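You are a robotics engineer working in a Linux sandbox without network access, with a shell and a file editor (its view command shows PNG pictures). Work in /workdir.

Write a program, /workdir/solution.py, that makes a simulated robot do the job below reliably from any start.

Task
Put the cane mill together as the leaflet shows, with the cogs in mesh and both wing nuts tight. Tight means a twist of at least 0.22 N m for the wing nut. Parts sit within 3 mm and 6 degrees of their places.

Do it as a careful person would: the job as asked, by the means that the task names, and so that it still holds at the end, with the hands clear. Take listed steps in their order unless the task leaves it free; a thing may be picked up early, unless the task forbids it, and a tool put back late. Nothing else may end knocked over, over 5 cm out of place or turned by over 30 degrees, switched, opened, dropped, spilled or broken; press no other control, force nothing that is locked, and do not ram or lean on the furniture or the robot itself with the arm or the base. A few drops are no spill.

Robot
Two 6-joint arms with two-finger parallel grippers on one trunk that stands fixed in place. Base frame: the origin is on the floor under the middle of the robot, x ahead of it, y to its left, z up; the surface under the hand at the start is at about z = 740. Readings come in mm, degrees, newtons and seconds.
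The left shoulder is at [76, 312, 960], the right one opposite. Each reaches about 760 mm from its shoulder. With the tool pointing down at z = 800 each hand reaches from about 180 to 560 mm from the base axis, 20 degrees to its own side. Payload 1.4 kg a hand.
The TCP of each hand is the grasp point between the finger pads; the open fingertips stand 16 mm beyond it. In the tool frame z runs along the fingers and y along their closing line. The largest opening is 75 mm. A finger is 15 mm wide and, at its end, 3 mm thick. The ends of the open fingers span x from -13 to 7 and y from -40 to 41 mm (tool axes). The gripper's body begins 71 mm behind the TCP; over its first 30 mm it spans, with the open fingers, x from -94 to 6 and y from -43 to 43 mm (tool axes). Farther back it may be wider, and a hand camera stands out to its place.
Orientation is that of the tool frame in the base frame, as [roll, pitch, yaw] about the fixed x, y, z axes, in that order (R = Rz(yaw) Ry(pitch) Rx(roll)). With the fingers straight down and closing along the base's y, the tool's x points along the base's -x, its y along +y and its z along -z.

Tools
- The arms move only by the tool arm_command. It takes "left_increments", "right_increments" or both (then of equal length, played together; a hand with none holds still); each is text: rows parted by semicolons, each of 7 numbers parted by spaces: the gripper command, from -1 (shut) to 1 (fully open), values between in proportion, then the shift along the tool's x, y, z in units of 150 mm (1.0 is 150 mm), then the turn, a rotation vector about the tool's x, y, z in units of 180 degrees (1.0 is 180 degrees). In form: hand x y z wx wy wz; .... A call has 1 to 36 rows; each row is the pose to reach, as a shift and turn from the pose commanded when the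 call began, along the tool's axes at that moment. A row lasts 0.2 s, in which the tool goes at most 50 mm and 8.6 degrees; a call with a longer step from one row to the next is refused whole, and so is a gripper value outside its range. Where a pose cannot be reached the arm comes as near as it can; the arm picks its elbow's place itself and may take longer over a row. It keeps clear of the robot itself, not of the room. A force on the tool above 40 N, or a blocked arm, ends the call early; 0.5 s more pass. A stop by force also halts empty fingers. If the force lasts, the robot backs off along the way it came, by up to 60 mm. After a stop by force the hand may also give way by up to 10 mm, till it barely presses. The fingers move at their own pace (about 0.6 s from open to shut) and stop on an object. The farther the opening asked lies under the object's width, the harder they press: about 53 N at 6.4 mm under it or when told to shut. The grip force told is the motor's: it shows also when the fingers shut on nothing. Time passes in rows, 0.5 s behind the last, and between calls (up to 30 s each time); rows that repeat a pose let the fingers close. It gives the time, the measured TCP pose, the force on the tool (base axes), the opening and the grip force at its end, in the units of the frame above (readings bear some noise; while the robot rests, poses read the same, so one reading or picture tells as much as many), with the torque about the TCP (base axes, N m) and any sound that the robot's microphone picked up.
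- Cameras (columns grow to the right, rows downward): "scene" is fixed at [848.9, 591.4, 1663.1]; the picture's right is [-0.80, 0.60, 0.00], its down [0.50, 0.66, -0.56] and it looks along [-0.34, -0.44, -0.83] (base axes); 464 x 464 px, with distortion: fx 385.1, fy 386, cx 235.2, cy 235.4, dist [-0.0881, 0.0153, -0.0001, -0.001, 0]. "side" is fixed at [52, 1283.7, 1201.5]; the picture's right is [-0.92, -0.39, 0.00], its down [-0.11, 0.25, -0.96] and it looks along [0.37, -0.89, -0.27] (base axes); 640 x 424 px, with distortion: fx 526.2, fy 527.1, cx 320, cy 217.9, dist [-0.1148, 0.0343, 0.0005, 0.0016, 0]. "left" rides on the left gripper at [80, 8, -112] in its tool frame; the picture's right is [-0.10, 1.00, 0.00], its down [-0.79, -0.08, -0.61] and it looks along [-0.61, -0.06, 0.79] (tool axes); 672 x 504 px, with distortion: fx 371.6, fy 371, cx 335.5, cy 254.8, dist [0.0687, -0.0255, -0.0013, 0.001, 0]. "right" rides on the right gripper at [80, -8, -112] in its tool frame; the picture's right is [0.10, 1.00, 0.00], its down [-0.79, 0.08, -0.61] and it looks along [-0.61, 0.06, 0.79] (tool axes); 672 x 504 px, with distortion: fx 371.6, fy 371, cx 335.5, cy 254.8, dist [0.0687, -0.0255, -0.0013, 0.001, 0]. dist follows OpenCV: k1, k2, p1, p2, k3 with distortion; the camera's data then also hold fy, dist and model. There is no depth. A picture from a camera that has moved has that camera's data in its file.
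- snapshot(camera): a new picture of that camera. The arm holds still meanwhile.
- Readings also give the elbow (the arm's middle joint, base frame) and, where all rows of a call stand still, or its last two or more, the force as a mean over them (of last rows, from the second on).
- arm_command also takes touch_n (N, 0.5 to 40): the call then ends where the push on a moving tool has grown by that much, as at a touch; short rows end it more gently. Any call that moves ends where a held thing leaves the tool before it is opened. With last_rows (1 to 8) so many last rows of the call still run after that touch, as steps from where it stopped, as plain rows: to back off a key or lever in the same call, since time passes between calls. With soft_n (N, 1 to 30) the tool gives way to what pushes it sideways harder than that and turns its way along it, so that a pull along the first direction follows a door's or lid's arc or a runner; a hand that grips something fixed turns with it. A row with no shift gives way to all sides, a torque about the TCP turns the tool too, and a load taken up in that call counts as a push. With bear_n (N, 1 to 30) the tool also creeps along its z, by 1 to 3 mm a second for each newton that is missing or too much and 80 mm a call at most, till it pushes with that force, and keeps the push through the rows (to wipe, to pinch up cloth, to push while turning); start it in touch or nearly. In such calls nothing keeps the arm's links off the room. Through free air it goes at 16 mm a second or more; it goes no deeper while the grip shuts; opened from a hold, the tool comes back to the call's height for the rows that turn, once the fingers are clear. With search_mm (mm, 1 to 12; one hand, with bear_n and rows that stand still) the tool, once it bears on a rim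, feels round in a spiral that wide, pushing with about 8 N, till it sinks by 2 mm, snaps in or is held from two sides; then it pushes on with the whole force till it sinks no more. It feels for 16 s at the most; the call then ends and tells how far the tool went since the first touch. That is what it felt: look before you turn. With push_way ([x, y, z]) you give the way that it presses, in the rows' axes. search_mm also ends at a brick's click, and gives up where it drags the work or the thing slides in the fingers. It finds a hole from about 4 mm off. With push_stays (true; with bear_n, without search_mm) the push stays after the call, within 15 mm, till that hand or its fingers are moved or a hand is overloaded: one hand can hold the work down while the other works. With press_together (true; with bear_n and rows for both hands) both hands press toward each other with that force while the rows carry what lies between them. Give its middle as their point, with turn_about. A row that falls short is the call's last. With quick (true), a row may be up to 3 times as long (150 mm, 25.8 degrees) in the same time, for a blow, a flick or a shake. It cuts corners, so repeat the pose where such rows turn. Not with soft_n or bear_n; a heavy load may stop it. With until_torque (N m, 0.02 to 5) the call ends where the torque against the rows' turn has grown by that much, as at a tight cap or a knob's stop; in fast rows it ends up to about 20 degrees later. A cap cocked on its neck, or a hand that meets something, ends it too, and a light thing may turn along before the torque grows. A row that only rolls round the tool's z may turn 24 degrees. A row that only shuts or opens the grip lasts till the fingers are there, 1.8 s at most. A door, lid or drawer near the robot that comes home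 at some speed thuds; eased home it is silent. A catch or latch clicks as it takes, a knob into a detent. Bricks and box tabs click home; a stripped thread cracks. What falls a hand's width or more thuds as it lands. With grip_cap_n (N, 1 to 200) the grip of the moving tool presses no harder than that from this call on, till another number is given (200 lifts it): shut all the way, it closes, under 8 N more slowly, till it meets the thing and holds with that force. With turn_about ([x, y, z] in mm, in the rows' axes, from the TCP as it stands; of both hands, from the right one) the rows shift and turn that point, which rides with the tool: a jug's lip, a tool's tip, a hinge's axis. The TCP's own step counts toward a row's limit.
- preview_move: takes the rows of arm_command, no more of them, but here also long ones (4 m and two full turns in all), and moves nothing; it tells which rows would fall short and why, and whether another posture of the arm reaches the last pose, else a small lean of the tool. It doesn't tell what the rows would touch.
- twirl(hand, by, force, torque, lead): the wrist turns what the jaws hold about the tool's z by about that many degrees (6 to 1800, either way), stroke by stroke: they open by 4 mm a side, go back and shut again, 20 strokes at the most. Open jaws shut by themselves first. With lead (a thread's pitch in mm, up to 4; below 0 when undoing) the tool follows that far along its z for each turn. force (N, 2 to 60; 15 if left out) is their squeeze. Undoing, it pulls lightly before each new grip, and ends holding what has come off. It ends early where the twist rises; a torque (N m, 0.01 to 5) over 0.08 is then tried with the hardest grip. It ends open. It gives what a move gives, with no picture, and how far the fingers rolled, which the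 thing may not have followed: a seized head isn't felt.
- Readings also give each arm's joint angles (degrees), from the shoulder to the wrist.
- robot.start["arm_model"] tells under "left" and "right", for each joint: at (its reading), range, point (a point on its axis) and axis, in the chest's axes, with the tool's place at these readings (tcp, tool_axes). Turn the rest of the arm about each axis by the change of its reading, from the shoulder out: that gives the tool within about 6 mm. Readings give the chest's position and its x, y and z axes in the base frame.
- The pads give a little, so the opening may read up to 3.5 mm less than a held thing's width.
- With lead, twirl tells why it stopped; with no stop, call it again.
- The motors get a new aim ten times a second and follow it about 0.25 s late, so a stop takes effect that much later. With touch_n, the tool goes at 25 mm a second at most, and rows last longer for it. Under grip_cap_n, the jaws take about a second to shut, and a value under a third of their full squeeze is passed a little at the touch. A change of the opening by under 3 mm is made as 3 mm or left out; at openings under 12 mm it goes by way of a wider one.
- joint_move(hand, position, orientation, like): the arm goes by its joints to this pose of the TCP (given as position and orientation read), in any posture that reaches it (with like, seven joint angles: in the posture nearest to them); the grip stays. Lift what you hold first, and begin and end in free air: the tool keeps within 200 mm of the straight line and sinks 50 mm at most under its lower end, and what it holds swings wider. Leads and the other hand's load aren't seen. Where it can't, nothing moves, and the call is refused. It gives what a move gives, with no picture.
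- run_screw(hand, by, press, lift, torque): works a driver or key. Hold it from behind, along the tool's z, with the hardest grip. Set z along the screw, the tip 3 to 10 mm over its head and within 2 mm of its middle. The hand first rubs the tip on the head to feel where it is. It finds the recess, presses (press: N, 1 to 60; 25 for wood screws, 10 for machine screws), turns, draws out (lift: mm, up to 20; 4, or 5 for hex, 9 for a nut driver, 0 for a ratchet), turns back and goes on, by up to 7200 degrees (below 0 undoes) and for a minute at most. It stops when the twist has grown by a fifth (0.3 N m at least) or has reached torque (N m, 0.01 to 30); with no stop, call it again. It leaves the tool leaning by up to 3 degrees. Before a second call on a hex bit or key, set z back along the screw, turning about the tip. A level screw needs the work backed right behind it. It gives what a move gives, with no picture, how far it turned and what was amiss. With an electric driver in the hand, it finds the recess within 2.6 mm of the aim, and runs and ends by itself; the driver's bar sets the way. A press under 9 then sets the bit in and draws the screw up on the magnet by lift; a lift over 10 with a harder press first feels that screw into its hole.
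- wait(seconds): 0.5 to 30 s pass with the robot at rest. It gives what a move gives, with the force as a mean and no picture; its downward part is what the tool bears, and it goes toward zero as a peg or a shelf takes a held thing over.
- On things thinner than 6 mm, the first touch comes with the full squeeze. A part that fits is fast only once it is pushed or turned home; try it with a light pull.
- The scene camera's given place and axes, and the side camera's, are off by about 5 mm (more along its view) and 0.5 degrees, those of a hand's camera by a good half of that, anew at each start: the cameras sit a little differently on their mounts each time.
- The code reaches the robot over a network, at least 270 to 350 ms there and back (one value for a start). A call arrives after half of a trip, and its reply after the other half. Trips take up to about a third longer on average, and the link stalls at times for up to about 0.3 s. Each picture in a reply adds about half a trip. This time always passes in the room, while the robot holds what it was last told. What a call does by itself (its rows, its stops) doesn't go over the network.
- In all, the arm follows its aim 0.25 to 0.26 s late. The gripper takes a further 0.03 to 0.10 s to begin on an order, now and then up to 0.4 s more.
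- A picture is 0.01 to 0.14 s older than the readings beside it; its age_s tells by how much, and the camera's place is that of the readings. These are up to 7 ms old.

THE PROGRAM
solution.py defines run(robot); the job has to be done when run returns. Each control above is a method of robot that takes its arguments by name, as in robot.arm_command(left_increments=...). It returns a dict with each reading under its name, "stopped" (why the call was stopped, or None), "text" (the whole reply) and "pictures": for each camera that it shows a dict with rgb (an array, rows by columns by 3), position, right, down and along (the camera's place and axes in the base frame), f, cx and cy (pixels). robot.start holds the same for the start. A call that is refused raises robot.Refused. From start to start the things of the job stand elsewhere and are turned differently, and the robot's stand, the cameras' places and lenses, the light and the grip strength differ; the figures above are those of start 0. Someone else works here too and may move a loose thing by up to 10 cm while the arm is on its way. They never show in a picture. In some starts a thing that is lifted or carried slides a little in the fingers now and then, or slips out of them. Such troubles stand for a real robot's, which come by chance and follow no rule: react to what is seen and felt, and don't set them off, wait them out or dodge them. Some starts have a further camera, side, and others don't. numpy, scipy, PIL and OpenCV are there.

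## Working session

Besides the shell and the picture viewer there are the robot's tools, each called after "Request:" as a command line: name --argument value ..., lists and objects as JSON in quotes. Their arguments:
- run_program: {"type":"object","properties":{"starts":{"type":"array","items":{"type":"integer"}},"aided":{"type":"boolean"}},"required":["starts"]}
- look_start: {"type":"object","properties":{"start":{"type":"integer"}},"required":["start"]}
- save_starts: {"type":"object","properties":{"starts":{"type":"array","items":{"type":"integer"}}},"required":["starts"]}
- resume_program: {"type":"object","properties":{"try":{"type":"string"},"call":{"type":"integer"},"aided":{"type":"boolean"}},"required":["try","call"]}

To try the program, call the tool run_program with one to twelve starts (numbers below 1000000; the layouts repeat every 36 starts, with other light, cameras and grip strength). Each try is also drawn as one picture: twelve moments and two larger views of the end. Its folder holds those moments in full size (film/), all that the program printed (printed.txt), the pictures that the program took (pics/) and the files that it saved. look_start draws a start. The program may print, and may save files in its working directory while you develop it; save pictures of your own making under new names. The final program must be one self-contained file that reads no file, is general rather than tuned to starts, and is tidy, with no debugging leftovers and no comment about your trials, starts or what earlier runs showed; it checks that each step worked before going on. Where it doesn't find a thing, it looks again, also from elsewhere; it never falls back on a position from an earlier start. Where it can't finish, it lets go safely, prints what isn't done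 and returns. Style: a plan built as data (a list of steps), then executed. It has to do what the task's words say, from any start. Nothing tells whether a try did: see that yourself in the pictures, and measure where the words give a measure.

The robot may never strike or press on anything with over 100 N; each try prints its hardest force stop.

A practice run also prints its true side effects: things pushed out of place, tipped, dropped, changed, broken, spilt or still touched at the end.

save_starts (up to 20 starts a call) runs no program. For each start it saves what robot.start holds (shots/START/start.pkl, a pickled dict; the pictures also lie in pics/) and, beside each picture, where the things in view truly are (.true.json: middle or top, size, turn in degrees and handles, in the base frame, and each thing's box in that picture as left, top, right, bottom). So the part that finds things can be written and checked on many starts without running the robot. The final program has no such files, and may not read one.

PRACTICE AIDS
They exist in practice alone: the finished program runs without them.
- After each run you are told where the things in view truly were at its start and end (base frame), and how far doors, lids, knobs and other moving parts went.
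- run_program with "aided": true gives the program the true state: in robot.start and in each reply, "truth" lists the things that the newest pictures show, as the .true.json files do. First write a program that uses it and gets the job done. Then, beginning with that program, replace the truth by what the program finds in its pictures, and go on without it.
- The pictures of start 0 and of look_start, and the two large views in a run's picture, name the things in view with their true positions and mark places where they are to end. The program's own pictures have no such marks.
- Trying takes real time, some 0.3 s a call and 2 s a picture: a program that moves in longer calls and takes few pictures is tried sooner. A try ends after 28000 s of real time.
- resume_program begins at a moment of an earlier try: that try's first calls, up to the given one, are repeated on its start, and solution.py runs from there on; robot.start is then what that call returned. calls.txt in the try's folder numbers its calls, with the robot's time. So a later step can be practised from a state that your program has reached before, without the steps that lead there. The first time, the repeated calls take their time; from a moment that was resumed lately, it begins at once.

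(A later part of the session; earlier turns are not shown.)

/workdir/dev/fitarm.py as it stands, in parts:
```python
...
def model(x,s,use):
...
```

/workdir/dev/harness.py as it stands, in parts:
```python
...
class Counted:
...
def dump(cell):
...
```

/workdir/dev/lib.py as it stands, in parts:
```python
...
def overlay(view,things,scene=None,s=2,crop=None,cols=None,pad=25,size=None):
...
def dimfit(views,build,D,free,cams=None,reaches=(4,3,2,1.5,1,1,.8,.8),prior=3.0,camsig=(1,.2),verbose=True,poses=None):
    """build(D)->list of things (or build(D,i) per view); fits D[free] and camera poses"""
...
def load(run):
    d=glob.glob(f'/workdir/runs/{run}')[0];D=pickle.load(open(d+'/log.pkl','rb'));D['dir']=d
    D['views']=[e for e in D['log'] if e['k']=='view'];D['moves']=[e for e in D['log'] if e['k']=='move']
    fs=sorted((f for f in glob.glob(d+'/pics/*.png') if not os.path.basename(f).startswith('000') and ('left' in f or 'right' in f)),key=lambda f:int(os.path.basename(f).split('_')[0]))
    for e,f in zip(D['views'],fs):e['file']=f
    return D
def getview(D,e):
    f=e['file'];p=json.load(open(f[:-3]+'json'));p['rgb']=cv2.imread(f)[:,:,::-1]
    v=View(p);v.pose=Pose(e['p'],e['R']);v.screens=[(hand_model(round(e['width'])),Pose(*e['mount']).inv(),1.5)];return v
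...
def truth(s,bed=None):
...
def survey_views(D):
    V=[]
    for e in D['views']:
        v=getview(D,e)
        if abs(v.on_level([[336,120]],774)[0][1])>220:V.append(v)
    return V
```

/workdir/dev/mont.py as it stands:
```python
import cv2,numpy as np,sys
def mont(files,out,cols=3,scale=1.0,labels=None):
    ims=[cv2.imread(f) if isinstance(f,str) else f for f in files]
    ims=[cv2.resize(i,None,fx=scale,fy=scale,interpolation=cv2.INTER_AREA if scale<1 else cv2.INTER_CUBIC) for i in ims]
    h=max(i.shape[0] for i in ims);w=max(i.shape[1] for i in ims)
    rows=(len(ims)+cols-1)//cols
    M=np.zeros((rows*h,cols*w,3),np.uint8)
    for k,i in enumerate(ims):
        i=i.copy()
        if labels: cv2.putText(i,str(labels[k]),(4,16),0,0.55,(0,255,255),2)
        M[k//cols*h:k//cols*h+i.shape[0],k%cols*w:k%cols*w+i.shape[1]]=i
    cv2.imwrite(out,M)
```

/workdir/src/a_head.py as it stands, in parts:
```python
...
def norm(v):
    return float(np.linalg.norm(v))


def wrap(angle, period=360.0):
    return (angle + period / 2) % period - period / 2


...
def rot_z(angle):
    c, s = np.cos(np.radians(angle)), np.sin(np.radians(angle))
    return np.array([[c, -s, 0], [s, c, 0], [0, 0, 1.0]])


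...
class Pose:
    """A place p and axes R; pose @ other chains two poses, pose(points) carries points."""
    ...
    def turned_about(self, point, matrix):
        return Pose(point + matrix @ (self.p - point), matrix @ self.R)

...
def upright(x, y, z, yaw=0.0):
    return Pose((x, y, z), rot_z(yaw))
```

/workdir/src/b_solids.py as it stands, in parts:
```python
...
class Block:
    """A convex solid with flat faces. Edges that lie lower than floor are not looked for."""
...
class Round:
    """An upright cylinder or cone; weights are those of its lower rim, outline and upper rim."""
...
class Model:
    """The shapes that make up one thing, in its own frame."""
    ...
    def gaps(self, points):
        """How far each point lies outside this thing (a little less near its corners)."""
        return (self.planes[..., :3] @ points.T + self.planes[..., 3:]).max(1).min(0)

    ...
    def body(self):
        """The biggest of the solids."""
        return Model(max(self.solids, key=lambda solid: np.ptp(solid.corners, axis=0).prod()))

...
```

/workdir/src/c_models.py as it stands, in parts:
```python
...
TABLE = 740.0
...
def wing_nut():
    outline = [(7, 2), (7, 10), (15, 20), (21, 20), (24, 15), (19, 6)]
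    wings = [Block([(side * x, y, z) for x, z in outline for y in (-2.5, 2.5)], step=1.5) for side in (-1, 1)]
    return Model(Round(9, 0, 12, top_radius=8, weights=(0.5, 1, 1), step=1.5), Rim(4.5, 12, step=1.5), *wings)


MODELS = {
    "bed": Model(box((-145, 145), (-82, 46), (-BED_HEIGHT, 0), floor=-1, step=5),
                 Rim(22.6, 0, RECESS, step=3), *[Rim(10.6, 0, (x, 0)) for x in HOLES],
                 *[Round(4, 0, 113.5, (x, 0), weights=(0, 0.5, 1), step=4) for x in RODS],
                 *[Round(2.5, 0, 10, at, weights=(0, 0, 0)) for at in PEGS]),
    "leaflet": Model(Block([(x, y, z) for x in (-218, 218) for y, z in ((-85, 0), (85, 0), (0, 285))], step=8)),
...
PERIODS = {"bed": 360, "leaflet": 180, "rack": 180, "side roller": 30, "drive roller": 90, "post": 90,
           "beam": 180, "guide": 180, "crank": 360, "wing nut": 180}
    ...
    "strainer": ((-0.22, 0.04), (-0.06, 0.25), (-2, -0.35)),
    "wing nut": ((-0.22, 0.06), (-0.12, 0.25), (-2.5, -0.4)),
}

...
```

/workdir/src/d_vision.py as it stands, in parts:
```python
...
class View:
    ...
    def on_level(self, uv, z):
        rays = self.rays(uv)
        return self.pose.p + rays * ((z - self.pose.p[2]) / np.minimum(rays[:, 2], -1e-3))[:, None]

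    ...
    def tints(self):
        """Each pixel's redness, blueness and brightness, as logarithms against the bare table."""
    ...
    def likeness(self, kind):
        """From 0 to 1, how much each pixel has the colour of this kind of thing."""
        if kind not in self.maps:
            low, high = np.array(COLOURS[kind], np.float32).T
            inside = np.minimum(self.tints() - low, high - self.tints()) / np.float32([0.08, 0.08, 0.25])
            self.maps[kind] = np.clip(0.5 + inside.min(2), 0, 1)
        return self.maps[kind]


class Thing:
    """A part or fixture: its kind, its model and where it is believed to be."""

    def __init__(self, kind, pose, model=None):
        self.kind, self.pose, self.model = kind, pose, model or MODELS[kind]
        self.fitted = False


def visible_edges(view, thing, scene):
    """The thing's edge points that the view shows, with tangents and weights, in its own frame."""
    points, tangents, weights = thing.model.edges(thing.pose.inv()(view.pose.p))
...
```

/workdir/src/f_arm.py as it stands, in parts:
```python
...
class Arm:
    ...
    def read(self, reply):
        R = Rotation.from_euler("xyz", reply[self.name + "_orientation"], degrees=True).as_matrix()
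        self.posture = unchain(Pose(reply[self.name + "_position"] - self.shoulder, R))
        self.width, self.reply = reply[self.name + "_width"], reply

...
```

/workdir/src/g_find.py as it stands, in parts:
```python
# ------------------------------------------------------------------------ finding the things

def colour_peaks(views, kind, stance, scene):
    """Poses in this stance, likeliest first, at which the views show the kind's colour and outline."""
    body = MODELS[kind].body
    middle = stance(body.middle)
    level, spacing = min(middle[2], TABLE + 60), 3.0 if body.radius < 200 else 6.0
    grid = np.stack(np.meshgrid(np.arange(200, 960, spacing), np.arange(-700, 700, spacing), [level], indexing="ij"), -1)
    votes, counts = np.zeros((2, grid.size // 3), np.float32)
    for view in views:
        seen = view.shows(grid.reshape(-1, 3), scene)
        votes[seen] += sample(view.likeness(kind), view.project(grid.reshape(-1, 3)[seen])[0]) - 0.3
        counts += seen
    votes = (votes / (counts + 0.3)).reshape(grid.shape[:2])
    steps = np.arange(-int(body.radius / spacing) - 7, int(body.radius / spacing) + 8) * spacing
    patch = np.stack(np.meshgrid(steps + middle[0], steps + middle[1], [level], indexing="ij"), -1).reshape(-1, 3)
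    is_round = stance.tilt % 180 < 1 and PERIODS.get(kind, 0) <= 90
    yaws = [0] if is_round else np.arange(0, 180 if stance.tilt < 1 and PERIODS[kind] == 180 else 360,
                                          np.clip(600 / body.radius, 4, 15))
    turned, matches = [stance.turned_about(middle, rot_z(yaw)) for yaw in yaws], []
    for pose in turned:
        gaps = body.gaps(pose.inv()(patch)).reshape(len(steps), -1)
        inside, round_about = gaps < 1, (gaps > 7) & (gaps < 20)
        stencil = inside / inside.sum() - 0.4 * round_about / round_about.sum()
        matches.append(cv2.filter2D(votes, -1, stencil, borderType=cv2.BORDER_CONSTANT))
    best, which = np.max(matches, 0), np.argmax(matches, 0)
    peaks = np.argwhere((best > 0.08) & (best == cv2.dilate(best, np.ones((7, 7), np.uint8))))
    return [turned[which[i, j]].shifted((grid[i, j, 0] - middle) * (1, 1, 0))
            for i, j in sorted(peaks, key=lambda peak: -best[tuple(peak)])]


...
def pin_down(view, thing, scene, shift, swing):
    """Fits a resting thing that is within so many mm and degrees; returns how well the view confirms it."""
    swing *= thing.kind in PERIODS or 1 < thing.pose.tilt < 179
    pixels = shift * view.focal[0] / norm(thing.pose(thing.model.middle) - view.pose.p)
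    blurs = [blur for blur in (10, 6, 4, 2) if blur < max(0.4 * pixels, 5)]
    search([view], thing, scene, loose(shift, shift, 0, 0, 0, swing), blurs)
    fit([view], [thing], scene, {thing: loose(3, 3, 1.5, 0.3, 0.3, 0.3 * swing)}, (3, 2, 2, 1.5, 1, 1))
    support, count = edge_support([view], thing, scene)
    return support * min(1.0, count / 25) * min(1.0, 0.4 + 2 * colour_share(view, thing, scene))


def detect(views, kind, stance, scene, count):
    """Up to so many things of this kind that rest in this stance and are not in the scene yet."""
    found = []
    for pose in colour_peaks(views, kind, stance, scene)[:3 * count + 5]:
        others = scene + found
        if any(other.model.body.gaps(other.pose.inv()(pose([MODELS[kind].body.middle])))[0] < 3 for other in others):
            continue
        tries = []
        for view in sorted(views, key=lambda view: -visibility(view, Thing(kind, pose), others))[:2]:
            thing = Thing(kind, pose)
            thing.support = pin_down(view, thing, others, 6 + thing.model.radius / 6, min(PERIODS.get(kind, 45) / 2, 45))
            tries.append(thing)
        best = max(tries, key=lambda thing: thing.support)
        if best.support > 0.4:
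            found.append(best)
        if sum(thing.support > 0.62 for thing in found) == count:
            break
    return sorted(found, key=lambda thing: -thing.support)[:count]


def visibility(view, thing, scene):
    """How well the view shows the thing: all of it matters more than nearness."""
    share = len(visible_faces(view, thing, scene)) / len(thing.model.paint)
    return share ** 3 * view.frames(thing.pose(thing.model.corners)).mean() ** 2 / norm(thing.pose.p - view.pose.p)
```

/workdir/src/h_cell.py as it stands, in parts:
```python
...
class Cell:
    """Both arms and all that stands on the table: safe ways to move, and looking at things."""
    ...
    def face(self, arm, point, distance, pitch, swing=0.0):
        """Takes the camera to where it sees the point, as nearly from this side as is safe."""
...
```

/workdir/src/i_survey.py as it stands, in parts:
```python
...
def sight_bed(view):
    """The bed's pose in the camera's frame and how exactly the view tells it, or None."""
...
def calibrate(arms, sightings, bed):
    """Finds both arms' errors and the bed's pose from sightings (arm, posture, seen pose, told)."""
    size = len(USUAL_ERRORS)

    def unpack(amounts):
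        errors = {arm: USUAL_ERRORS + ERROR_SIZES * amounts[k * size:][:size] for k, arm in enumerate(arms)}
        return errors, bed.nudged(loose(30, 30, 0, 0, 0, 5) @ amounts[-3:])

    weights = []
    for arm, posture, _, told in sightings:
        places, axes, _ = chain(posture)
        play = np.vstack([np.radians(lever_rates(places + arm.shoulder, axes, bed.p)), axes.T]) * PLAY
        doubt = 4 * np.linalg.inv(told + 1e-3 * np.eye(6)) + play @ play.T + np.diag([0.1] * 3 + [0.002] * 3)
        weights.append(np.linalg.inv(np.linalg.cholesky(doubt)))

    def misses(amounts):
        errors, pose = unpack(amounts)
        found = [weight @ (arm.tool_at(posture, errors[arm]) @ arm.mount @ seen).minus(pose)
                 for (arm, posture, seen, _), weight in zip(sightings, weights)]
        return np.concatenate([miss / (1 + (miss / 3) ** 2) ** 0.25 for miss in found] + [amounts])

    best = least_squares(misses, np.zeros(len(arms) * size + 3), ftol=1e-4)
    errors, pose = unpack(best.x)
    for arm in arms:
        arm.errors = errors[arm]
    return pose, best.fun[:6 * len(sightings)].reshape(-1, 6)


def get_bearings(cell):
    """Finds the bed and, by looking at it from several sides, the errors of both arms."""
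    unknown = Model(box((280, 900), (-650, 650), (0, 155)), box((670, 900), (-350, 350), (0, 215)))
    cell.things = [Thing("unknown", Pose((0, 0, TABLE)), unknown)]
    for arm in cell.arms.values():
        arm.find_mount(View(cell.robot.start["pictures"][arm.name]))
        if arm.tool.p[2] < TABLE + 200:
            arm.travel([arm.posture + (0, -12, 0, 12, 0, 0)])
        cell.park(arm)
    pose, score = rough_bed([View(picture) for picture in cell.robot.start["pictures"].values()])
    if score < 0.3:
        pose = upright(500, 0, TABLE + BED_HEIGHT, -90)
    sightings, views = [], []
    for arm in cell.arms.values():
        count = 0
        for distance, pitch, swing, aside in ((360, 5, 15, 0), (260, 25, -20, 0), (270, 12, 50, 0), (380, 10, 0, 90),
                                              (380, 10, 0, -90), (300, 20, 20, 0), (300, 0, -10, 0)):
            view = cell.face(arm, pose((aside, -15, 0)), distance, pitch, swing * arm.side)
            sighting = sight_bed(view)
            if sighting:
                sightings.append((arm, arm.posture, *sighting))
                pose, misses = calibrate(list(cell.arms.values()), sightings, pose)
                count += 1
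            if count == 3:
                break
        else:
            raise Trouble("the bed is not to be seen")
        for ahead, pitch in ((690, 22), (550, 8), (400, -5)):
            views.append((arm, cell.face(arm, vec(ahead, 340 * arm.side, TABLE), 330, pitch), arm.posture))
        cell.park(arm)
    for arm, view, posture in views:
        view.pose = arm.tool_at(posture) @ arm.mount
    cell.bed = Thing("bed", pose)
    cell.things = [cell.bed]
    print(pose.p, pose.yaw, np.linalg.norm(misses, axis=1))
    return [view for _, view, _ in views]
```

View /workdir/dev/m1.png

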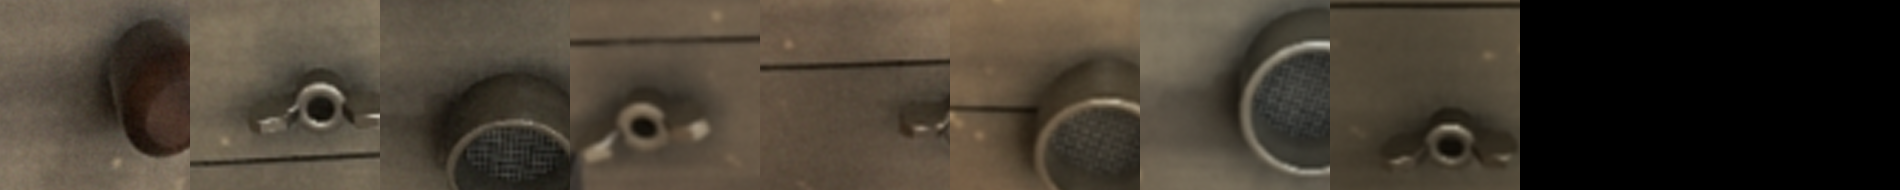

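```bash
cd /workdir; python - <<'E'
s=open('src/c_models.py').read()
s=s.replace('''    "wing nut": ((-0.22, 0.06), (-0.12, 0.25), (-2.5, -0.4)),
''','''    "wing nut": ((-0.25, 0.12), (-0.2, 0.25), (-4, 2)),
''')
s=s.replace('''    outline = [(7, 2), (7, 10), (15, 20), (21, 20), (24, 15), (19, 6)]
    wings = [Block([(side * x, y, z) for x, z in outline for y in (-2.5, 2.5)], step=1.5) for side in (-1, 1)]
    return Model(Round(9, 0, 12, top_radius=8, weights=(0.5, 1, 1), step=1.5), Rim(4.5, 12, step=1.5), *wings)''','''    outline = [(6, 1), (6, 9), (12, 18), (17, 18), (20, 14), (15, 5)]
    wings = [Block([(side * x, y, z) for x, z in outline for y in (-2, 2)], step=1.5, weight=0.5) for side in (-1, 1)]
    return Model(Round(8, 0, 10, top_radius=6.5, weights=(0.5, 1, 1), step=1.5), Rim(4, 10, step=1.5), *wings)''')
open('src/c_models.py','w').write(s)
s=open('src/d_vision.py').read()
s=s.replace('''            self.maps[kind] = np.clip(0.5 + inside.min(2), 0, 1)
        return self.maps[kind]
''','''            self.maps[kind] = np.clip(0.5 + inside.min(2), 0, 1)
            if kind == "wing nut":
                self.maps[kind] = self.maps[kind] * self.bores()
        return self.maps[kind]

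    def bores(self):
        """From 0 to 1, how surely each pixel is near a dark spot with bright pixels all round it."""
        tone, line = self.tints()[..., 2], np.ones((1, 23), np.uint8)
        slant = np.eye(17, dtype=np.uint8)
        closed = [cv2.morphologyEx(tone, cv2.MORPH_CLOSE, np.ascontiguousarray(element))
                  for element in (line, line.T, slant, slant[::-1])]
        depth = cv2.GaussianBlur(np.min(closed, 0) - tone, (0, 0), 1.0)
        return cv2.dilate(np.clip((depth - 0.35) / 0.4, 0, 1), cv2.getStructuringElement(cv2.MORPH_ELLIPSE, (15, 15)))
''')
open('src/d_vision.py','w').write(s)
s=open('src/g_find.py').read()
s=s.replace('''    level, spacing = min(middle[2], TABLE + 60), 3.0 if body.radius < 200 else 6.0''','''    level, spacing = (middle[2], 3.0) if body.radius < 200 else (TABLE + 10, 6.0)''')
s=s.replace('''        for view in sorted(views, key=lambda view: -visibility(view, Thing(kind, pose), others))[:2]:
            thing = Thing(kind, pose)
            thing.support = pin_down(view, thing, others, 6 + thing.model.radius / 6, min(PERIODS.get(kind, 45) / 2, 45))
            tries.append(thing)
''','''        for spin in (0, 180)[:1 + (PERIODS.get(kind) == 360)]:
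            guess = pose.turned_about(pose(MODELS[kind].body.middle), rot_z(spin))
            for view in sorted(views, key=lambda view: -visibility(view, Thing(kind, guess), others))[:2]:
                thing = Thing(kind, guess)
                swing = PERIODS.get(kind, 0) / 2 if is_compact(kind, stance) else 15
                thing.support = pin_down(view, thing, others, 7 + thing.model.radius / 8, swing)
                tries.append(thing)
''')
s=s.replace('''    is_round = stance.tilt % 180 < 1 and PERIODS.get(kind, 0) <= 90
    yaws = [0] if is_round else np.arange(0, 180 if stance.tilt < 1 and PERIODS[kind] == 180 else 360,
                                          np.clip(600 / body.radius, 4, 15))
''','''    yaws = [0] if is_compact(kind, stance) else np.arange(0, 180, np.clip(600 / body.radius, 4, 15))
''')
s=s.replace('''def colour_peaks(''','''def is_compact(kind, stance):
    """Whether the thing's body looks about the same from above however it is turned."""
    length, width, _ = np.ptp(stance(MODELS[kind].body.corners), axis=0)
    return abs(length - width) < 3 and abs(stance.R[2, 2]) > 0.99


def colour_peaks(''')
s=s.replace('''    swing *= thing.kind in PERIODS or 1 < thing.pose.tilt < 179
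''','')
open('src/g_find.py','w').write(s)
E
cat > dev/t2.py <<'E'
from lib import *
import time
INV=[('side roller',3,6),('post',2,0),('beam',1,0),('guide',1,0),('crank',1,0),('grip',1,0),('strainer',1,0),('bush',6,0),('wing nut',2,0)]
for s in map(int,sys.argv[2:]):
    D=load(f'{sys.argv[1]}_start{s}');bed=Thing('bed',Pose(*D['bed']));T=truth(s,bed.pose);V=survey_views(D);S=[bed];o=[];t0=time.time()
    S.append(Thing('leaflet',colour_peaks(V,'leaflet',upright(0,0,TABLE),S)[0]))
    for k,n,z in INV:
        F=detect(V,k,upright(0,0,TABLE+z),S,n);S+=F;o.append(k[:4])
        for f in F:
            c=[t for t in T if t.kind[-4:]==k[-4:]]
            if c:
                t=min(c,key=lambda t:norm(t.pose.p-f.pose.p));e=norm(t.pose.p-f.pose.p);y=wrap(t.pose.yaw-f.pose.yaw,PERIODS.get(k,.01))
                o.append('%.0f%s'%(100*f.support,'' if e<10 and abs(y)<6 else '!%.0f/%.0f'%(e,y)))
            else:o.append('%.0f(%.0f,%.0f,%.0f)'%(100*f.support,*f.pose.p[:2],f.pose.yaw))
        if len(F)<n:o.append('MISS')
    print(s,round(time.time()-t0),*o)
    mont([overlay(v,S,s=.95,cols=[(255,0,255)]) for v in V],'m1.png',3)
E
cd dev; python t2.py 009 1 2 3 10 11 12 22 25 14
```

```text
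1 8 side 60 58 51 post 68 MISS beam 84 guid 73!5/-7 cran 59 grip 52 stra 75 bush 70 67 66 64 63 63 wing MISS
2 8 side 56 55 53 post 71 62 beam 89 guid 75 cran 58!130/175 grip 55 stra 63 bush 56 55 54 50 45 MISS wing 40(420,-252,-3) MISS
3 8 side 56 53 43 post 68 62 beam 80 guid 71 cran 46 grip 62 stra 68 bush 70 70 69 67 64 57 wing MISS
10 8 side 61 53!4/-14 53 post 60 52 beam 91 guid 72 cran 65 grip 66 stra 66 bush 60 49 48 41 MISS wing 41(392,-282,24) MISS
11 7 side 60 55 52 post 60 60 beam 86 guid 74 cran 56 grip 63 stra 76 bush 64 63 60 60 60 57 wing 43(507,-288,-30) MISS
12 8 side 67 54!4/-6 53 post 77 69 beam 89 guid 78 cran 67 grip 61 stra 66 bush 62 54 52 51 51 47 wing MISS
22 8 side 67 54 52!4/-15 post 73 69 beam 86 guid 70 cran 60 grip 57 stra 73 bush 66 63 61 53 53 MISS wing MISS
25 8 side 56 54 52 post 80 MISS beam 87 guid 68 cran 56 grip 63 stra 67 bush 60 57 57 50 50 42 wing MISS
14 8 side 70!1/-11 61 55!1/6 post 66 43!1/8 beam 88 guid 75 cran 43!13/1 grip 54 stra 66 bush 65 62 62 59 57 49 wing MISS
```

```bash
cd /workdir; python - <<'E'
s=open('src/g_find.py').read()
a=s.index("        tries = []");b=s.index("        if best.support > 0.4")
s=s[:a]+'''        swing = PERIODS.get(kind, 0) / 2 if is_compact(kind, stance) else 15
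        guesses = [pose.turned_about(pose(MODELS[kind].body.middle), rot_z(spin))
                   for spin in (0, 180)[:1 + (PERIODS.get(kind) == 360)]]
        ranked = sorted(views, key=lambda view: -visibility(view, Thing(kind, pose), others))[:1 + len(guesses)]
        tries = [[Thing(kind, guess) for _ in ranked] for guess in guesses]
        for things in tries:
            for view, thing in zip(ranked, things):
                thing.support = pin_down(view, thing, others, 7 + thing.model.radius / 8, swing)
        best = max(max(tries, key=lambda things: sum(thing.support for thing in things)), key=lambda thing: thing.support)
'''+s[b:]
open('src/g_find.py','w').write(s)
s=open('src/i_survey.py').read()
s=s.replace('''# ------------------------------------------------------------------------ finding the things
''','''# -------------------------------------------------------------------------- the first survey
''')
s=s.replace("box((670, 900), (-350, 350), (0, 215))","box((680, 950), (-350, 450), (0, 290))")
s=s.replace('''            sighting = sight_bed(view)
''','''            views.append((arm, view, arm.posture))
            sighting = sight_bed(view)
''')
s=s.replace('''        for ahead, pitch in ((690, 22), (550, 8), (400, -5)):
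            views.append((arm, cell.face(arm, vec(ahead, 340 * arm.side, TABLE), 330, pitch), arm.posture))
''','''        for ahead, aside, pitch in ((700, 330, 22), (600, 370, 12), (500, 300, 4), (400, 380, -5), (340, 300, -10)):
            views.append((arm, cell.face(arm, vec(ahead, aside * arm.side, TABLE), 360, pitch), arm.posture))
''')
s=s.replace('''    print(pose.p, pose.yaw, np.linalg.norm(misses, axis=1))
''','').replace("pose, misses = calibrate","pose = calibrate").replace("return pose, best.fun[:6 * len(sightings)].reshape(-1, 6)","return pose")
s=s.replace("view = cell.face(arm, pose((aside, -15, 0)), distance","view = cell.face(arm, pose((aside, -30, 0)), distance")
open('src/i_survey.py','w').write(s)
E
cat > solution.py <<'E'
exec(open('/workdir/dev/lib.py').read());exec(open('/workdir/dev/harness.py').read())
INV=[('side roller',3,6),('post',2,0),('beam',1,0),('guide',1,0),('crank',1,0),('grip',1,0),('strainer',1,0),('bush',6,0)]
def run(robot):
    cell=Cell(Counted(robot))
    try:
        V=get_bearings(cell);S=cell.things
        S.append(Thing('leaflet',colour_peaks(V,'leaflet',upright(0,0,TABLE),S)[0]))
        for k,n,z in INV:
            F=detect(V,k,upright(0,0,TABLE+z),S,n);S+=F
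            if len(F)<n:print('miss',k)
        P=[p for p in colour_peaks(V[-5:],'wing nut',upright(0,0,TABLE),S) if -480<p.p[1]<-200 and p.p[0]<620 and min(t.model.gaps(t.pose.inv()([p.p+UP*8]))[0] for t in S)>12][:2]
        print([p.p for p in P]);arm=cell.arms['right']
        for p in P[:1]:
            for d,pitch,sw in ((170,-10,0),(170,25,0),(170,40,-20),(170,15,60),(170,15,-60)):
                try: cell.face(arm,p.p+UP*8,d,pitch,sw)
                except Trouble as e: print(e)
    finally: dump(cell)
E
```

```text
(no output)
```

Request:
run_program --starts '[4,7,13,24,30,33]'

```text
start 4: the program ran to its end; ended at 117 s after 46 calls; force stops 0; side effects: none; picture: runs/010_start4/film.png
truly, at the start (base frame, mm): brass bush middle [409.0, 351.0, 749.0], turned -99.0 degrees; brass bush middle [527.0, 360.0, 749.0], turned -101.0 degrees; brass bush middle [621.0, 356.0, 749.0], turned -74.0 degrees; brass bush middle [402.0, 412.0, 749.0], turned -64.0 degrees; brass bush middle [457.0, 397.0, 749.0], turned -107.0 degrees; brass bush middle [560.0, 429.0, 749.0], turned -62.0 degrees; long drive roller middle [549.0, 258.0, 819.0], turned -75.0 degrees; side roller middle [464.0, 235.0, 803.0], turned -75.0 degrees; side roller middle [634.0, 280.0, 803.0], turned -75.0 degrees; mill post middle [474.0, 482.0, 781.0], turned -95.0 degrees; mill post middle [570.0, 497.0, 781.0], turned -116.0 degrees; green top beam middle [531.0, -147.0, 749.0], turned 3.0 degrees; cane guide middle [702.0, -256.0, 771.0], turned -67.0 degrees; juice strainer middle [578.0, -287.0, 752.0], turned -64.0 degrees; red crank middle [550.0, -217.0, 761.0], turned 1.0 degrees; crank grip middle [428.0, -364.0, 763.0], turned -104.0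 degrees
truly, at the end (base frame, mm): brass bush middle [409.0, 351.0, 749.0], turned -99.0 degrees; brass bush middle [527.0, 360.0, 749.0], turned -101.0 degrees; brass bush middle [621.0, 356.0, 749.0], turned -74.0 degrees; brass bush middle [402.0, 412.0, 749.0], turned -64.0 degrees; brass bush middle [457.0, 397.0, 749.0], turned -107.0 degrees; brass bush middle [560.0, 429.0, 749.0], turned -62.0 degrees; long drive roller middle [549.0, 258.0, 819.0], turned -75.0 degrees; side roller middle [464.0, 235.0, 803.0], turned -75.0 degrees; side roller middle [634.0, 280.0, 803.0], turned -75.0 degrees; mill post middle [474.0, 482.0, 781.0], turned -95.0 degrees; mill post middle [570.0, 497.0, 781.0], turned -116.0 degrees; green top beam middle [531.0, -147.0, 749.0], turned 3.0 degrees; cane guide middle [702.0, -256.0, 771.0], turned -67.0 degrees; juice strainer middle [578.0, -287.0, 752.0], turned -64.0 degrees; red crank middle [550.0, -217.0, 761.0], turned 1.0 degrees; crank grip middle [428.0, -364.0, 763.0], turned -104.0 degrees
[array([ 476., -289.,  740.]), array([ 365., -307.,  740.])]
real 153 cpu 22 calls 46

start 7: the program did not end by itself; ended at 97 s after 37 calls; force stops 0; side effects: none; picture: runs/010_start7/film.png
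truly, at the start (base frame, mm): brass bush middle [480.0, 359.0, 749.0], turned -98.0 degrees; brass bush middle [555.0, 370.0, 749.0], turned -102.0 degrees; brass bush middle [677.0, 340.0, 749.0], turned -60.0 degrees; brass bush middle [428.0, 438.0, 749.0], turned -88.0 degrees; brass bush middle [500.0, 437.0, 749.0], turned -91.0 degrees; brass bush middle [615.0, 402.0, 749.0], turned -94.0 degrees; long drive roller middle [507.0, 278.0, 819.0], turned -97.0 degrees; side roller middle [420.0, 289.0, 803.0], turned -97.0 degrees; side roller middle [594.0, 266.0, 803.0], turned -97.0 degrees; mill post middle [432.0, 386.0, 781.0], turned -94.0 degrees; mill post middle [585.0, 483.0, 781.0], turned -58.0 degrees; green top beam middle [504.0, -149.0, 749.0], turned -4.0 degrees; cane guide middle [676.0, -289.0, 771.0], turned -124.0 degrees; juice strainer middle [439.0, -371.0, 752.0], turned -91.0 degrees; red crank middle [521.0, -231.0, 761.0], turned 16.0 degrees; crank grip middle [517.0, -402.0, 763.0], turned -65.0 degrees
truly, at the end (base frame, mm): brass bush middle [480.0, 359.0, 749.0], turned -98.0 degrees; brass bush middle [555.0, 370.0, 749.0], turned -102.0 degrees; brass bush middle [677.0, 340.0, 749.0], turned -60.0 degrees; brass bush middle [428.0, 438.0, 749.0], turned -88.0 degrees; brass bush middle [500.0, 437.0, 749.0], turned -91.0 degrees; brass bush middle [615.0, 402.0, 749.0], turned -94.0 degrees; long drive roller middle [507.0, 278.0, 819.0], turned -97.0 degrees; side roller middle [420.0, 289.0, 803.0], turned -97.0 degrees; side roller middle [594.0, 266.0, 803.0], turned -97.0 degrees; mill post middle [432.0, 386.0, 781.0], turned -94.0 degrees; mill post middle [585.0, 483.0, 781.0], turned -58.0 degrees;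 green top beam middle [504.0, -149.0, 749.0], turned -4.0 degrees; cane guide middle [676.0, -289.0, 771.0], turned -124.0 degrees; juice strainer middle [439.0, -371.0, 752.0], turned -91.0 degrees; red crank middle [521.0, -231.0, 761.0], turned 16.0 degrees; crank grip middle [517.0, -402.0, 763.0], turned -65.0 degrees
miss post
miss guide
[array([ 347., -346.,  740.]), array([ 377., -244.,  740.])]

start 13: the program ran to its end; ended at 114 s after 46 calls; force stops 0; side effects: none; picture: runs/010_start13/film.png
truly, at the start (base frame, mm): brass bush middle [376.0, 385.0, 749.0], turned -125.0 degrees; brass bush middle [565.0, 346.0, 749.0], turned -100.0 degrees; brass bush middle [658.0, 354.0, 749.0], turned -71.0 degrees; brass bush middle [435.0, 347.0, 749.0], turned -55.0 degrees; brass bush middle [470.0, 431.0, 749.0], turned -102.0 degrees; brass bush middle [504.0, 346.0, 749.0], turned -99.0 degrees; long drive roller middle [515.0, 240.0, 819.0], turned -112.0 degrees; side roller middle [434.0, 273.0, 803.0], turned -112.0 degrees; side roller middle [597.0, 207.0, 803.0], turned -112.0 degrees; mill post middle [401.0, 459.0, 781.0], turned -99.0 degrees; mill post middle [562.0, 465.0, 781.0], turned -93.0 degrees; green top beam middle [533.0, -151.0, 749.0], turned -5.0 degrees; cane guide middle [648.0, -287.0, 771.0], turned -109.0 degrees; juice strainer middle [509.0, -333.0, 752.0], turned -79.0 degrees; red crank middle [469.0, -262.0, 761.0], turned 6.0 degrees; crank grip middle [662.0, -395.0, 763.0], turned -69.0 degrees
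truly, at the end (base frame, mm): brass bush middle [376.0, 385.0, 749.0], turned -125.0 degrees; brass bush middle [565.0, 346.0, 749.0], turned -100.0 degrees; brass bush middle [658.0, 354.0, 749.0], turned -71.0 degrees; brass bush middle [435.0, 347.0, 749.0], turned -55.0 degrees; brass bush middle [470.0, 431.0, 749.0], turned -102.0 degrees; brass bush middle [504.0, 346.0, 749.0], turned -99.0 degrees; long drive roller middle [515.0, 240.0, 819.0], turned -112.0 degrees; side roller middle [434.0, 273.0, 803.0], turned -112.0 degrees; side roller middle [597.0, 207.0, 803.0], turned -112.0 degrees; mill post middle [401.0, 459.0, 781.0], turned -99.0 degrees; mill post middle [562.0, 465.0, 781.0], turned -93.0 degrees; green top beam middle [533.0, -151.0, 749.0], turned -5.0 degrees; cane guide middle [648.0, -287.0, 771.0], turned -109.0 degrees; juice strainer middle [509.0, -333.0, 752.0], turned -79.0 degrees; red crank middle [469.0, -262.0, 761.0], turned 6.0 degrees; crank grip middle [662.0, -395.0, 763.0], turned -69.0 degrees
miss bush
[array([ 359., -334.,  740.]), array([ 581., -250.,  740.])]
real 176 cpu 23 calls 46

start 24: the program ran to its end; ended at 109 s after 44 calls; force stops 0; side effects: none; picture: runs/010_start24/film.png
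truly, at the start (base frame, mm): brass bush middle [472.0, 368.0, 749.0], turned -87.0 degrees; brass bush middle [675.0, 249.0, 749.0], turned -77.0 degrees; brass bush middle [619.0, 367.0, 749.0], turned -117.0 degrees; brass bush middle [374.0, 432.0, 749.0], turned -84.0 degrees; brass bush middle [498.0, 429.0, 749.0], turned -86.0 degrees; brass bush middle [534.0, 366.0, 749.0], turned -69.0 degrees; long drive roller middle [490.0, 268.0, 819.0], turned -78.0 degrees; side roller middle [404.0, 251.0, 803.0], turned -78.0 degrees; side roller middle [576.0, 286.0, 803.0], turned -78.0 degrees; mill post middle [485.0, 480.0, 781.0], turned -92.0 degrees; mill post middle [607.0, 488.0, 781.0], turned -115.0 degrees; green top beam middle [540.0, -159.0, 749.0], turned 10.0 degrees; cane guide middle [616.0, -351.0, 771.0], turned -83.0 degrees; juice strainer middle [521.0, -348.0, 752.0], turned -96.0 degrees; red crank middle [584.0, -258.0, 761.0], turned 13.0 degrees; crank grip middle [620.0, -419.0, 763.0], turned -97.0 degrees
truly, at the end (base frame, mm): brass bush middle [472.0, 368.0, 749.0], turned -87.0 degrees; brass bush middle [675.0, 249.0, 749.0], turned -77.0 degrees; brass bush middle [619.0, 367.0, 749.0], turned -117.0 degrees; brass bush middle [374.0, 432.0, 749.0], turned -84.0 degrees; brass bush middle [498.0, 429.0, 749.0], turned -86.0 degrees; brass bush middle [534.0, 366.0, 749.0], turned -69.0 degrees; long drive roller middle [490.0, 268.0, 819.0], turned -78.0 degrees; side roller middle [404.0, 251.0, 803.0], turned -78.0 degrees; side roller middle [576.0, 286.0, 803.0], turned -78.0 degrees; mill post middle [485.0, 480.0, 781.0], turned -92.0 degrees; mill post middle [607.0, 488.0, 781.0], turned -115.0 degrees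; green top beam middle [540.0, -159.0, 749.0], turned 10.0 degrees; cane guide middle [616.0, -351.0, 771.0], turned -83.0 degrees; juice strainer middle [521.0, -348.0, 752.0], turned -96.0 degrees; red crank middle [584.0, -258.0, 761.0], turned 13.0 degrees; crank grip middle [620.0, -419.0, 763.0], turned -97.0 degrees
[array([ 470., -292.,  740.]), array([ 416., -259.,  740.])]
real 177 cpu 23 calls 44

start 30: the program did not end by itself; ended at 73 s after 34 calls; force stops 0; side effects: none; picture: runs/010_start30/film.png
truly, at the start (base frame, mm): brass bush middle [497.0, 352.0, 749.0], turned -57.0 degrees; brass bush middle [578.0, 307.0, 749.0], turned -99.0 degrees; brass bush middle [552.0, 374.0, 749.0], turned -78.0 degrees; brass bush middle [410.0, 443.0, 749.0], turned -125.0 degrees; brass bush middle [625.0, 331.0, 749.0], turned -92.0 degrees; brass bush middle [673.0, 424.0, 749.0], turned -52.0 degrees; long drive roller middle [488.0, 235.0, 819.0], turned -90.0 degrees; side roller middle [400.0, 235.0, 803.0], turned -90.0 degrees; side roller middle [576.0, 235.0, 803.0], turned -90.0 degrees; mill post middle [524.0, 496.0, 781.0], turned -115.0 degrees; mill post middle [576.0, 426.0, 781.0], turned -90.0 degrees; green top beam middle [557.0, -154.0, 749.0], turned -7.0 degrees; cane guide middle [718.0, -244.0, 771.0], turned -80.0 degrees; juice strainer middle [498.0, -367.0, 752.0], turned -62.0 degrees; red crank middle [565.0, -266.0, 761.0], turned 1.0 degrees; crank grip middle [683.0, -368.0, 763.0], turned -57.0 degrees
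truly, at the end (base frame, mm): brass bush middle [497.0, 352.0, 749.0], turned -57.0 degrees; brass bush middle [578.0, 307.0, 749.0], turned -99.0 degrees; brass bush middle [552.0, 374.0, 749.0], turned -78.0 degrees; brass bush middle [410.0, 443.0, 749.0], turned -125.0 degrees; brass bush middle [625.0, 331.0, 749.0], turned -92.0 degrees; brass bush middle [673.0, 424.0, 749.0], turned -52.0 degrees; long drive roller middle [488.0, 235.0, 819.0], turned -90.0 degrees; side roller middle [400.0, 235.0, 803.0], turned -90.0 degrees; side roller middle [576.0, 235.0, 803.0], turned -90.0 degrees; mill post middle [524.0, 496.0, 781.0], turned -115.0 degrees; mill post middle [576.0, 426.0, 781.0], turned -90.0 degrees; green top beam middle [557.0, -154.0, 749.0], turned -7.0 degrees; cane guide middle [718.0, -244.0, 771.0], turned -80.0 degrees; juice strainer middle [498.0, -367.0, 752.0], turned -62.0 degrees; red crank middle [565.0, -266.0, 761.0], turned 1.0 degrees; crank grip middle [683.0, -368.0, 763.0], turned -57.0 degrees

start 33: the program ran to its end; ended at 112 s after 44 calls; force stops 0; side effects: none; picture: runs/010_start33/film.png
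truly, at the start (base frame, mm): brass bush middle [381.0, 360.0, 749.0], turned -115.0 degrees; brass bush middle [478.0, 365.0, 749.0], turned -66.0 degrees; brass bush middle [629.0, 372.0, 749.0], turned -102.0 degrees; brass bush middle [351.0, 434.0, 749.0], turned -58.0 degrees; brass bush middle [436.0, 442.0, 749.0], turned -121.0 degrees; brass bush middle [679.0, 414.0, 749.0], turned -90.0 degrees; long drive roller middle [485.0, 250.0, 819.0], turned -106.0 degrees; side roller middle [400.0, 274.0, 803.0], turned -106.0 degrees; side roller middle [570.0, 226.0, 803.0], turned -106.0 degrees; mill post middle [516.0, 527.0, 781.0], turned -119.0 degrees; mill post middle [509.0, 435.0, 781.0], turned -80.0 degrees; green top beam middle [513.0, -162.0, 749.0], turned -3.0 degrees; cane guide middle [618.0, -322.0, 771.0], turned -116.0 degrees; juice strainer middle [533.0, -335.0, 752.0], turned -121.0 degrees; red crank middle [558.0, -237.0, 761.0], turned -15.0 degrees; crank grip middle [474.0, -313.0, 763.0], turned -95.0 degrees
truly, at the end (base frame, mm): brass bush middle [381.0, 360.0, 749.0], turned -115.0 degrees; brass bush middle [478.0, 365.0, 749.0], turned -66.0 degrees; brass bush middle [629.0, 372.0, 749.0], turned -102.0 degrees; brass bush middle [351.0, 434.0, 749.0], turned -58.0 degrees; brass bush middle [436.0, 442.0, 749.0], turned -121.0 degrees; brass bush middle [679.0, 414.0, 749.0], turned -90.0 degrees; long drive roller middle [485.0, 250.0, 819.0], turned -106.0 degrees; side roller middle [400.0, 274.0, 803.0], turned -106.0 degrees; side roller middle [570.0, 226.0, 803.0], turned -106.0 degrees; mill post middle [516.0, 527.0, 781.0], turned -119.0 degrees; mill post middle [509.0, 435.0, 781.0], turned -80.0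 degrees; green top beam middle [513.0, -162.0, 749.0], turned -3.0 degrees; cane guide middle [618.0, -322.0, 771.0], turned -116.0 degrees; juice strainer middle [533.0, -335.0, 752.0], turned -121.0 degrees; red crank middle [558.0, -237.0, 761.0], turned -15.0 degrees; crank grip middle [474.0, -313.0, 763.0], turned -95.0 degrees
miss guide
[array([ 443., -415.,  740.]), array([ 404., -337.,  740.])]
real 152 cpu 21 calls 44
```

```bash
cd /workdir; cat /sys/fs/cgroup/memory.events 2>/dev/null; cat /sys/fs/cgroup/memory.max /sys/fs/cgroup/memory.peak 2>/dev/null; free -m | head -2; cd dev; sed -i 's/V=survey_views(D);/V=[getview(D,e) for e in D["views"][:16]];/' t2.py;  /usr/bin/time -f '%M kB' python t2.py 010 4 2>&1 | tail -3; python - <<'E'
from lib import *
ims=[]
for s in (4,13,24,33):
    D=load(f'010_start{s}')
    for e in D['views'][-5:]:
        v=getview(D,e);ims.append(overlay(v,[],crop=(256,50,416,210),size=320))
mont(ims,'m1.png',5)
E
```

```text
               total        used        free      shared  buff/cache   available
Mem:            3984         351        3620          13         231        3633
bash: line 82: /usr/bin/time: No such file or directory
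```

View /workdir/dev/m1.png

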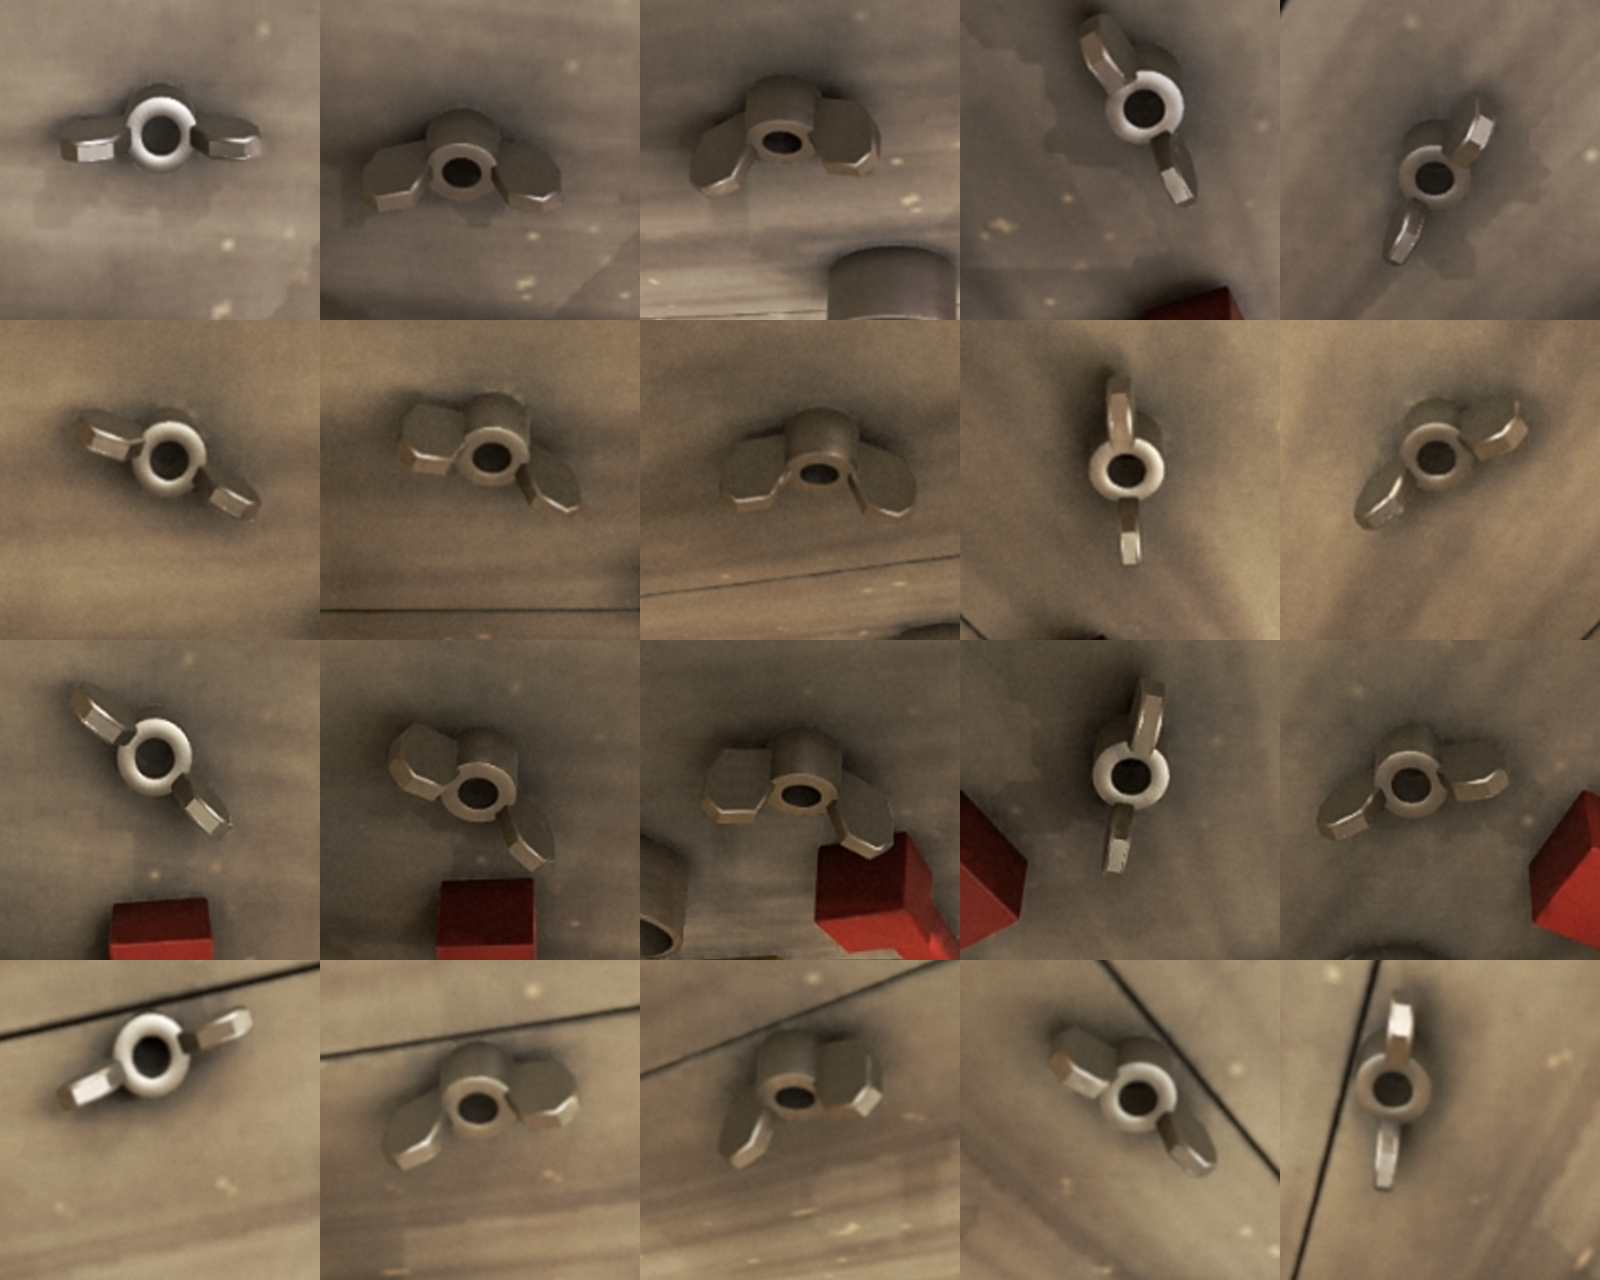

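```bash
cd /workdir/dev; cat > fitnut.py <<'E'
from lib import *
def nut(d):
    outline=[(6,d['z0']),(6,d['z1']),(d['x2'],d['z2']),(d['x3'],d['z3']),(d['x4'],d['z4']),(d['x5'],d['z5']),(d['x6'],d['z6'])]
    wings=[Block([(s*x,y,z) for x,z in outline for y in(-d['t'],d['t'])],step=1.5) for s in(-1,1)]
    return Model(Round(d['r0'],0,d['h'],top_radius=d['r1'],weights=(1,1,1),step=1.5),Rim(d['rb'],d['h'],step=1.5),*wings)
d=dict(z0=1,z1=10,x2=13,z2=20,x3=18,z3=20.5,x4=21.5,z4=15,x5=20,z5=8,x6=14,z6=3,t=2,r0=8.5,r1=7.7,h=12,rb=4.2)
V=[];P=[]
for s in (4,13,24,33):
    D=load(f'010_start{s}');W=[getview(D,e) for e in D['views'][-5:]]
    MODELS['wing nut']=nut(d)
    t=detect(W[:1],'wing nut',upright(0,0,TABLE),[],3);c=W[0].on_level([[336,121]],750)[0];t=min(t,key=lambda t:norm(t.pose.p-c))
    for v in W:
        u=Thing('wing nut',t.pose);pin_down(v,u,[],5,5);V.append(v);P.append(u.pose)
    print(s,t.pose.p,t.pose.yaw,t.support)
def build(d):
    m=nut(d);return [[Thing('n',p,m)] for p in P]
for it in range(2):dimfit(V,build,d,list(d),cams=True,reaches=(3,2,2,1.5,1.5,1,1,1),camsig=(1,.1),prior=2)
B=build(d)
mont([overlay(v,b,crop='auto',size=330,pad=8) for v,b in list(zip(V,B))[:10]],'m1.png',5)
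E
python fitnut.py; python - <<'E'
import resource,sys,runpy
sys.argv=['t2.py','010','4'];runpy.run_path('t2.py');print(resource.getrusage(0).ru_maxrss/1000,'MB')
E
cp m1.png m2.png; python fitnut.py >/dev/null
```

```text
4 15 side 70 69!11/0 60 post 80 76 beam 89 guid 76 cran 67 grip 48 stra 68 bush 69 66!10/0 62 62 53 50 wing 44(472,-294,-8) MISS
874.908 MBTraceback (most recent call last):
  File "/workdir/dev/fitnut.py", line 11, in <module>
    t=detect(W[:1],'wing nut',upright(0,0,TABLE),[],3);c=W[0].on_level([[336,121]],750)[0];t=min(t,key=lambda t:norm(t.pose.p-c))
                                                                                             ~~~^^^^^^^^^^^^^^^^^^^^^^^^^^^^^^^^^
ValueError: min() iterable argument is empty
Traceback (most recent call last):
  File "/workdir/dev/fitnut.py", line 11, in <module>
    t=detect(W[:1],'wing nut',upright(0,0,TABLE),[],3);c=W[0].on_level([[336,121]],750)[0];t=min(t,key=lambda t:norm(t.pose.p-c))
                                                                                             ~~~^^^^^^^^^^^^^^^^^^^^^^^^^^^^^^^^^
ValueError: min() iterable argument is empty
```

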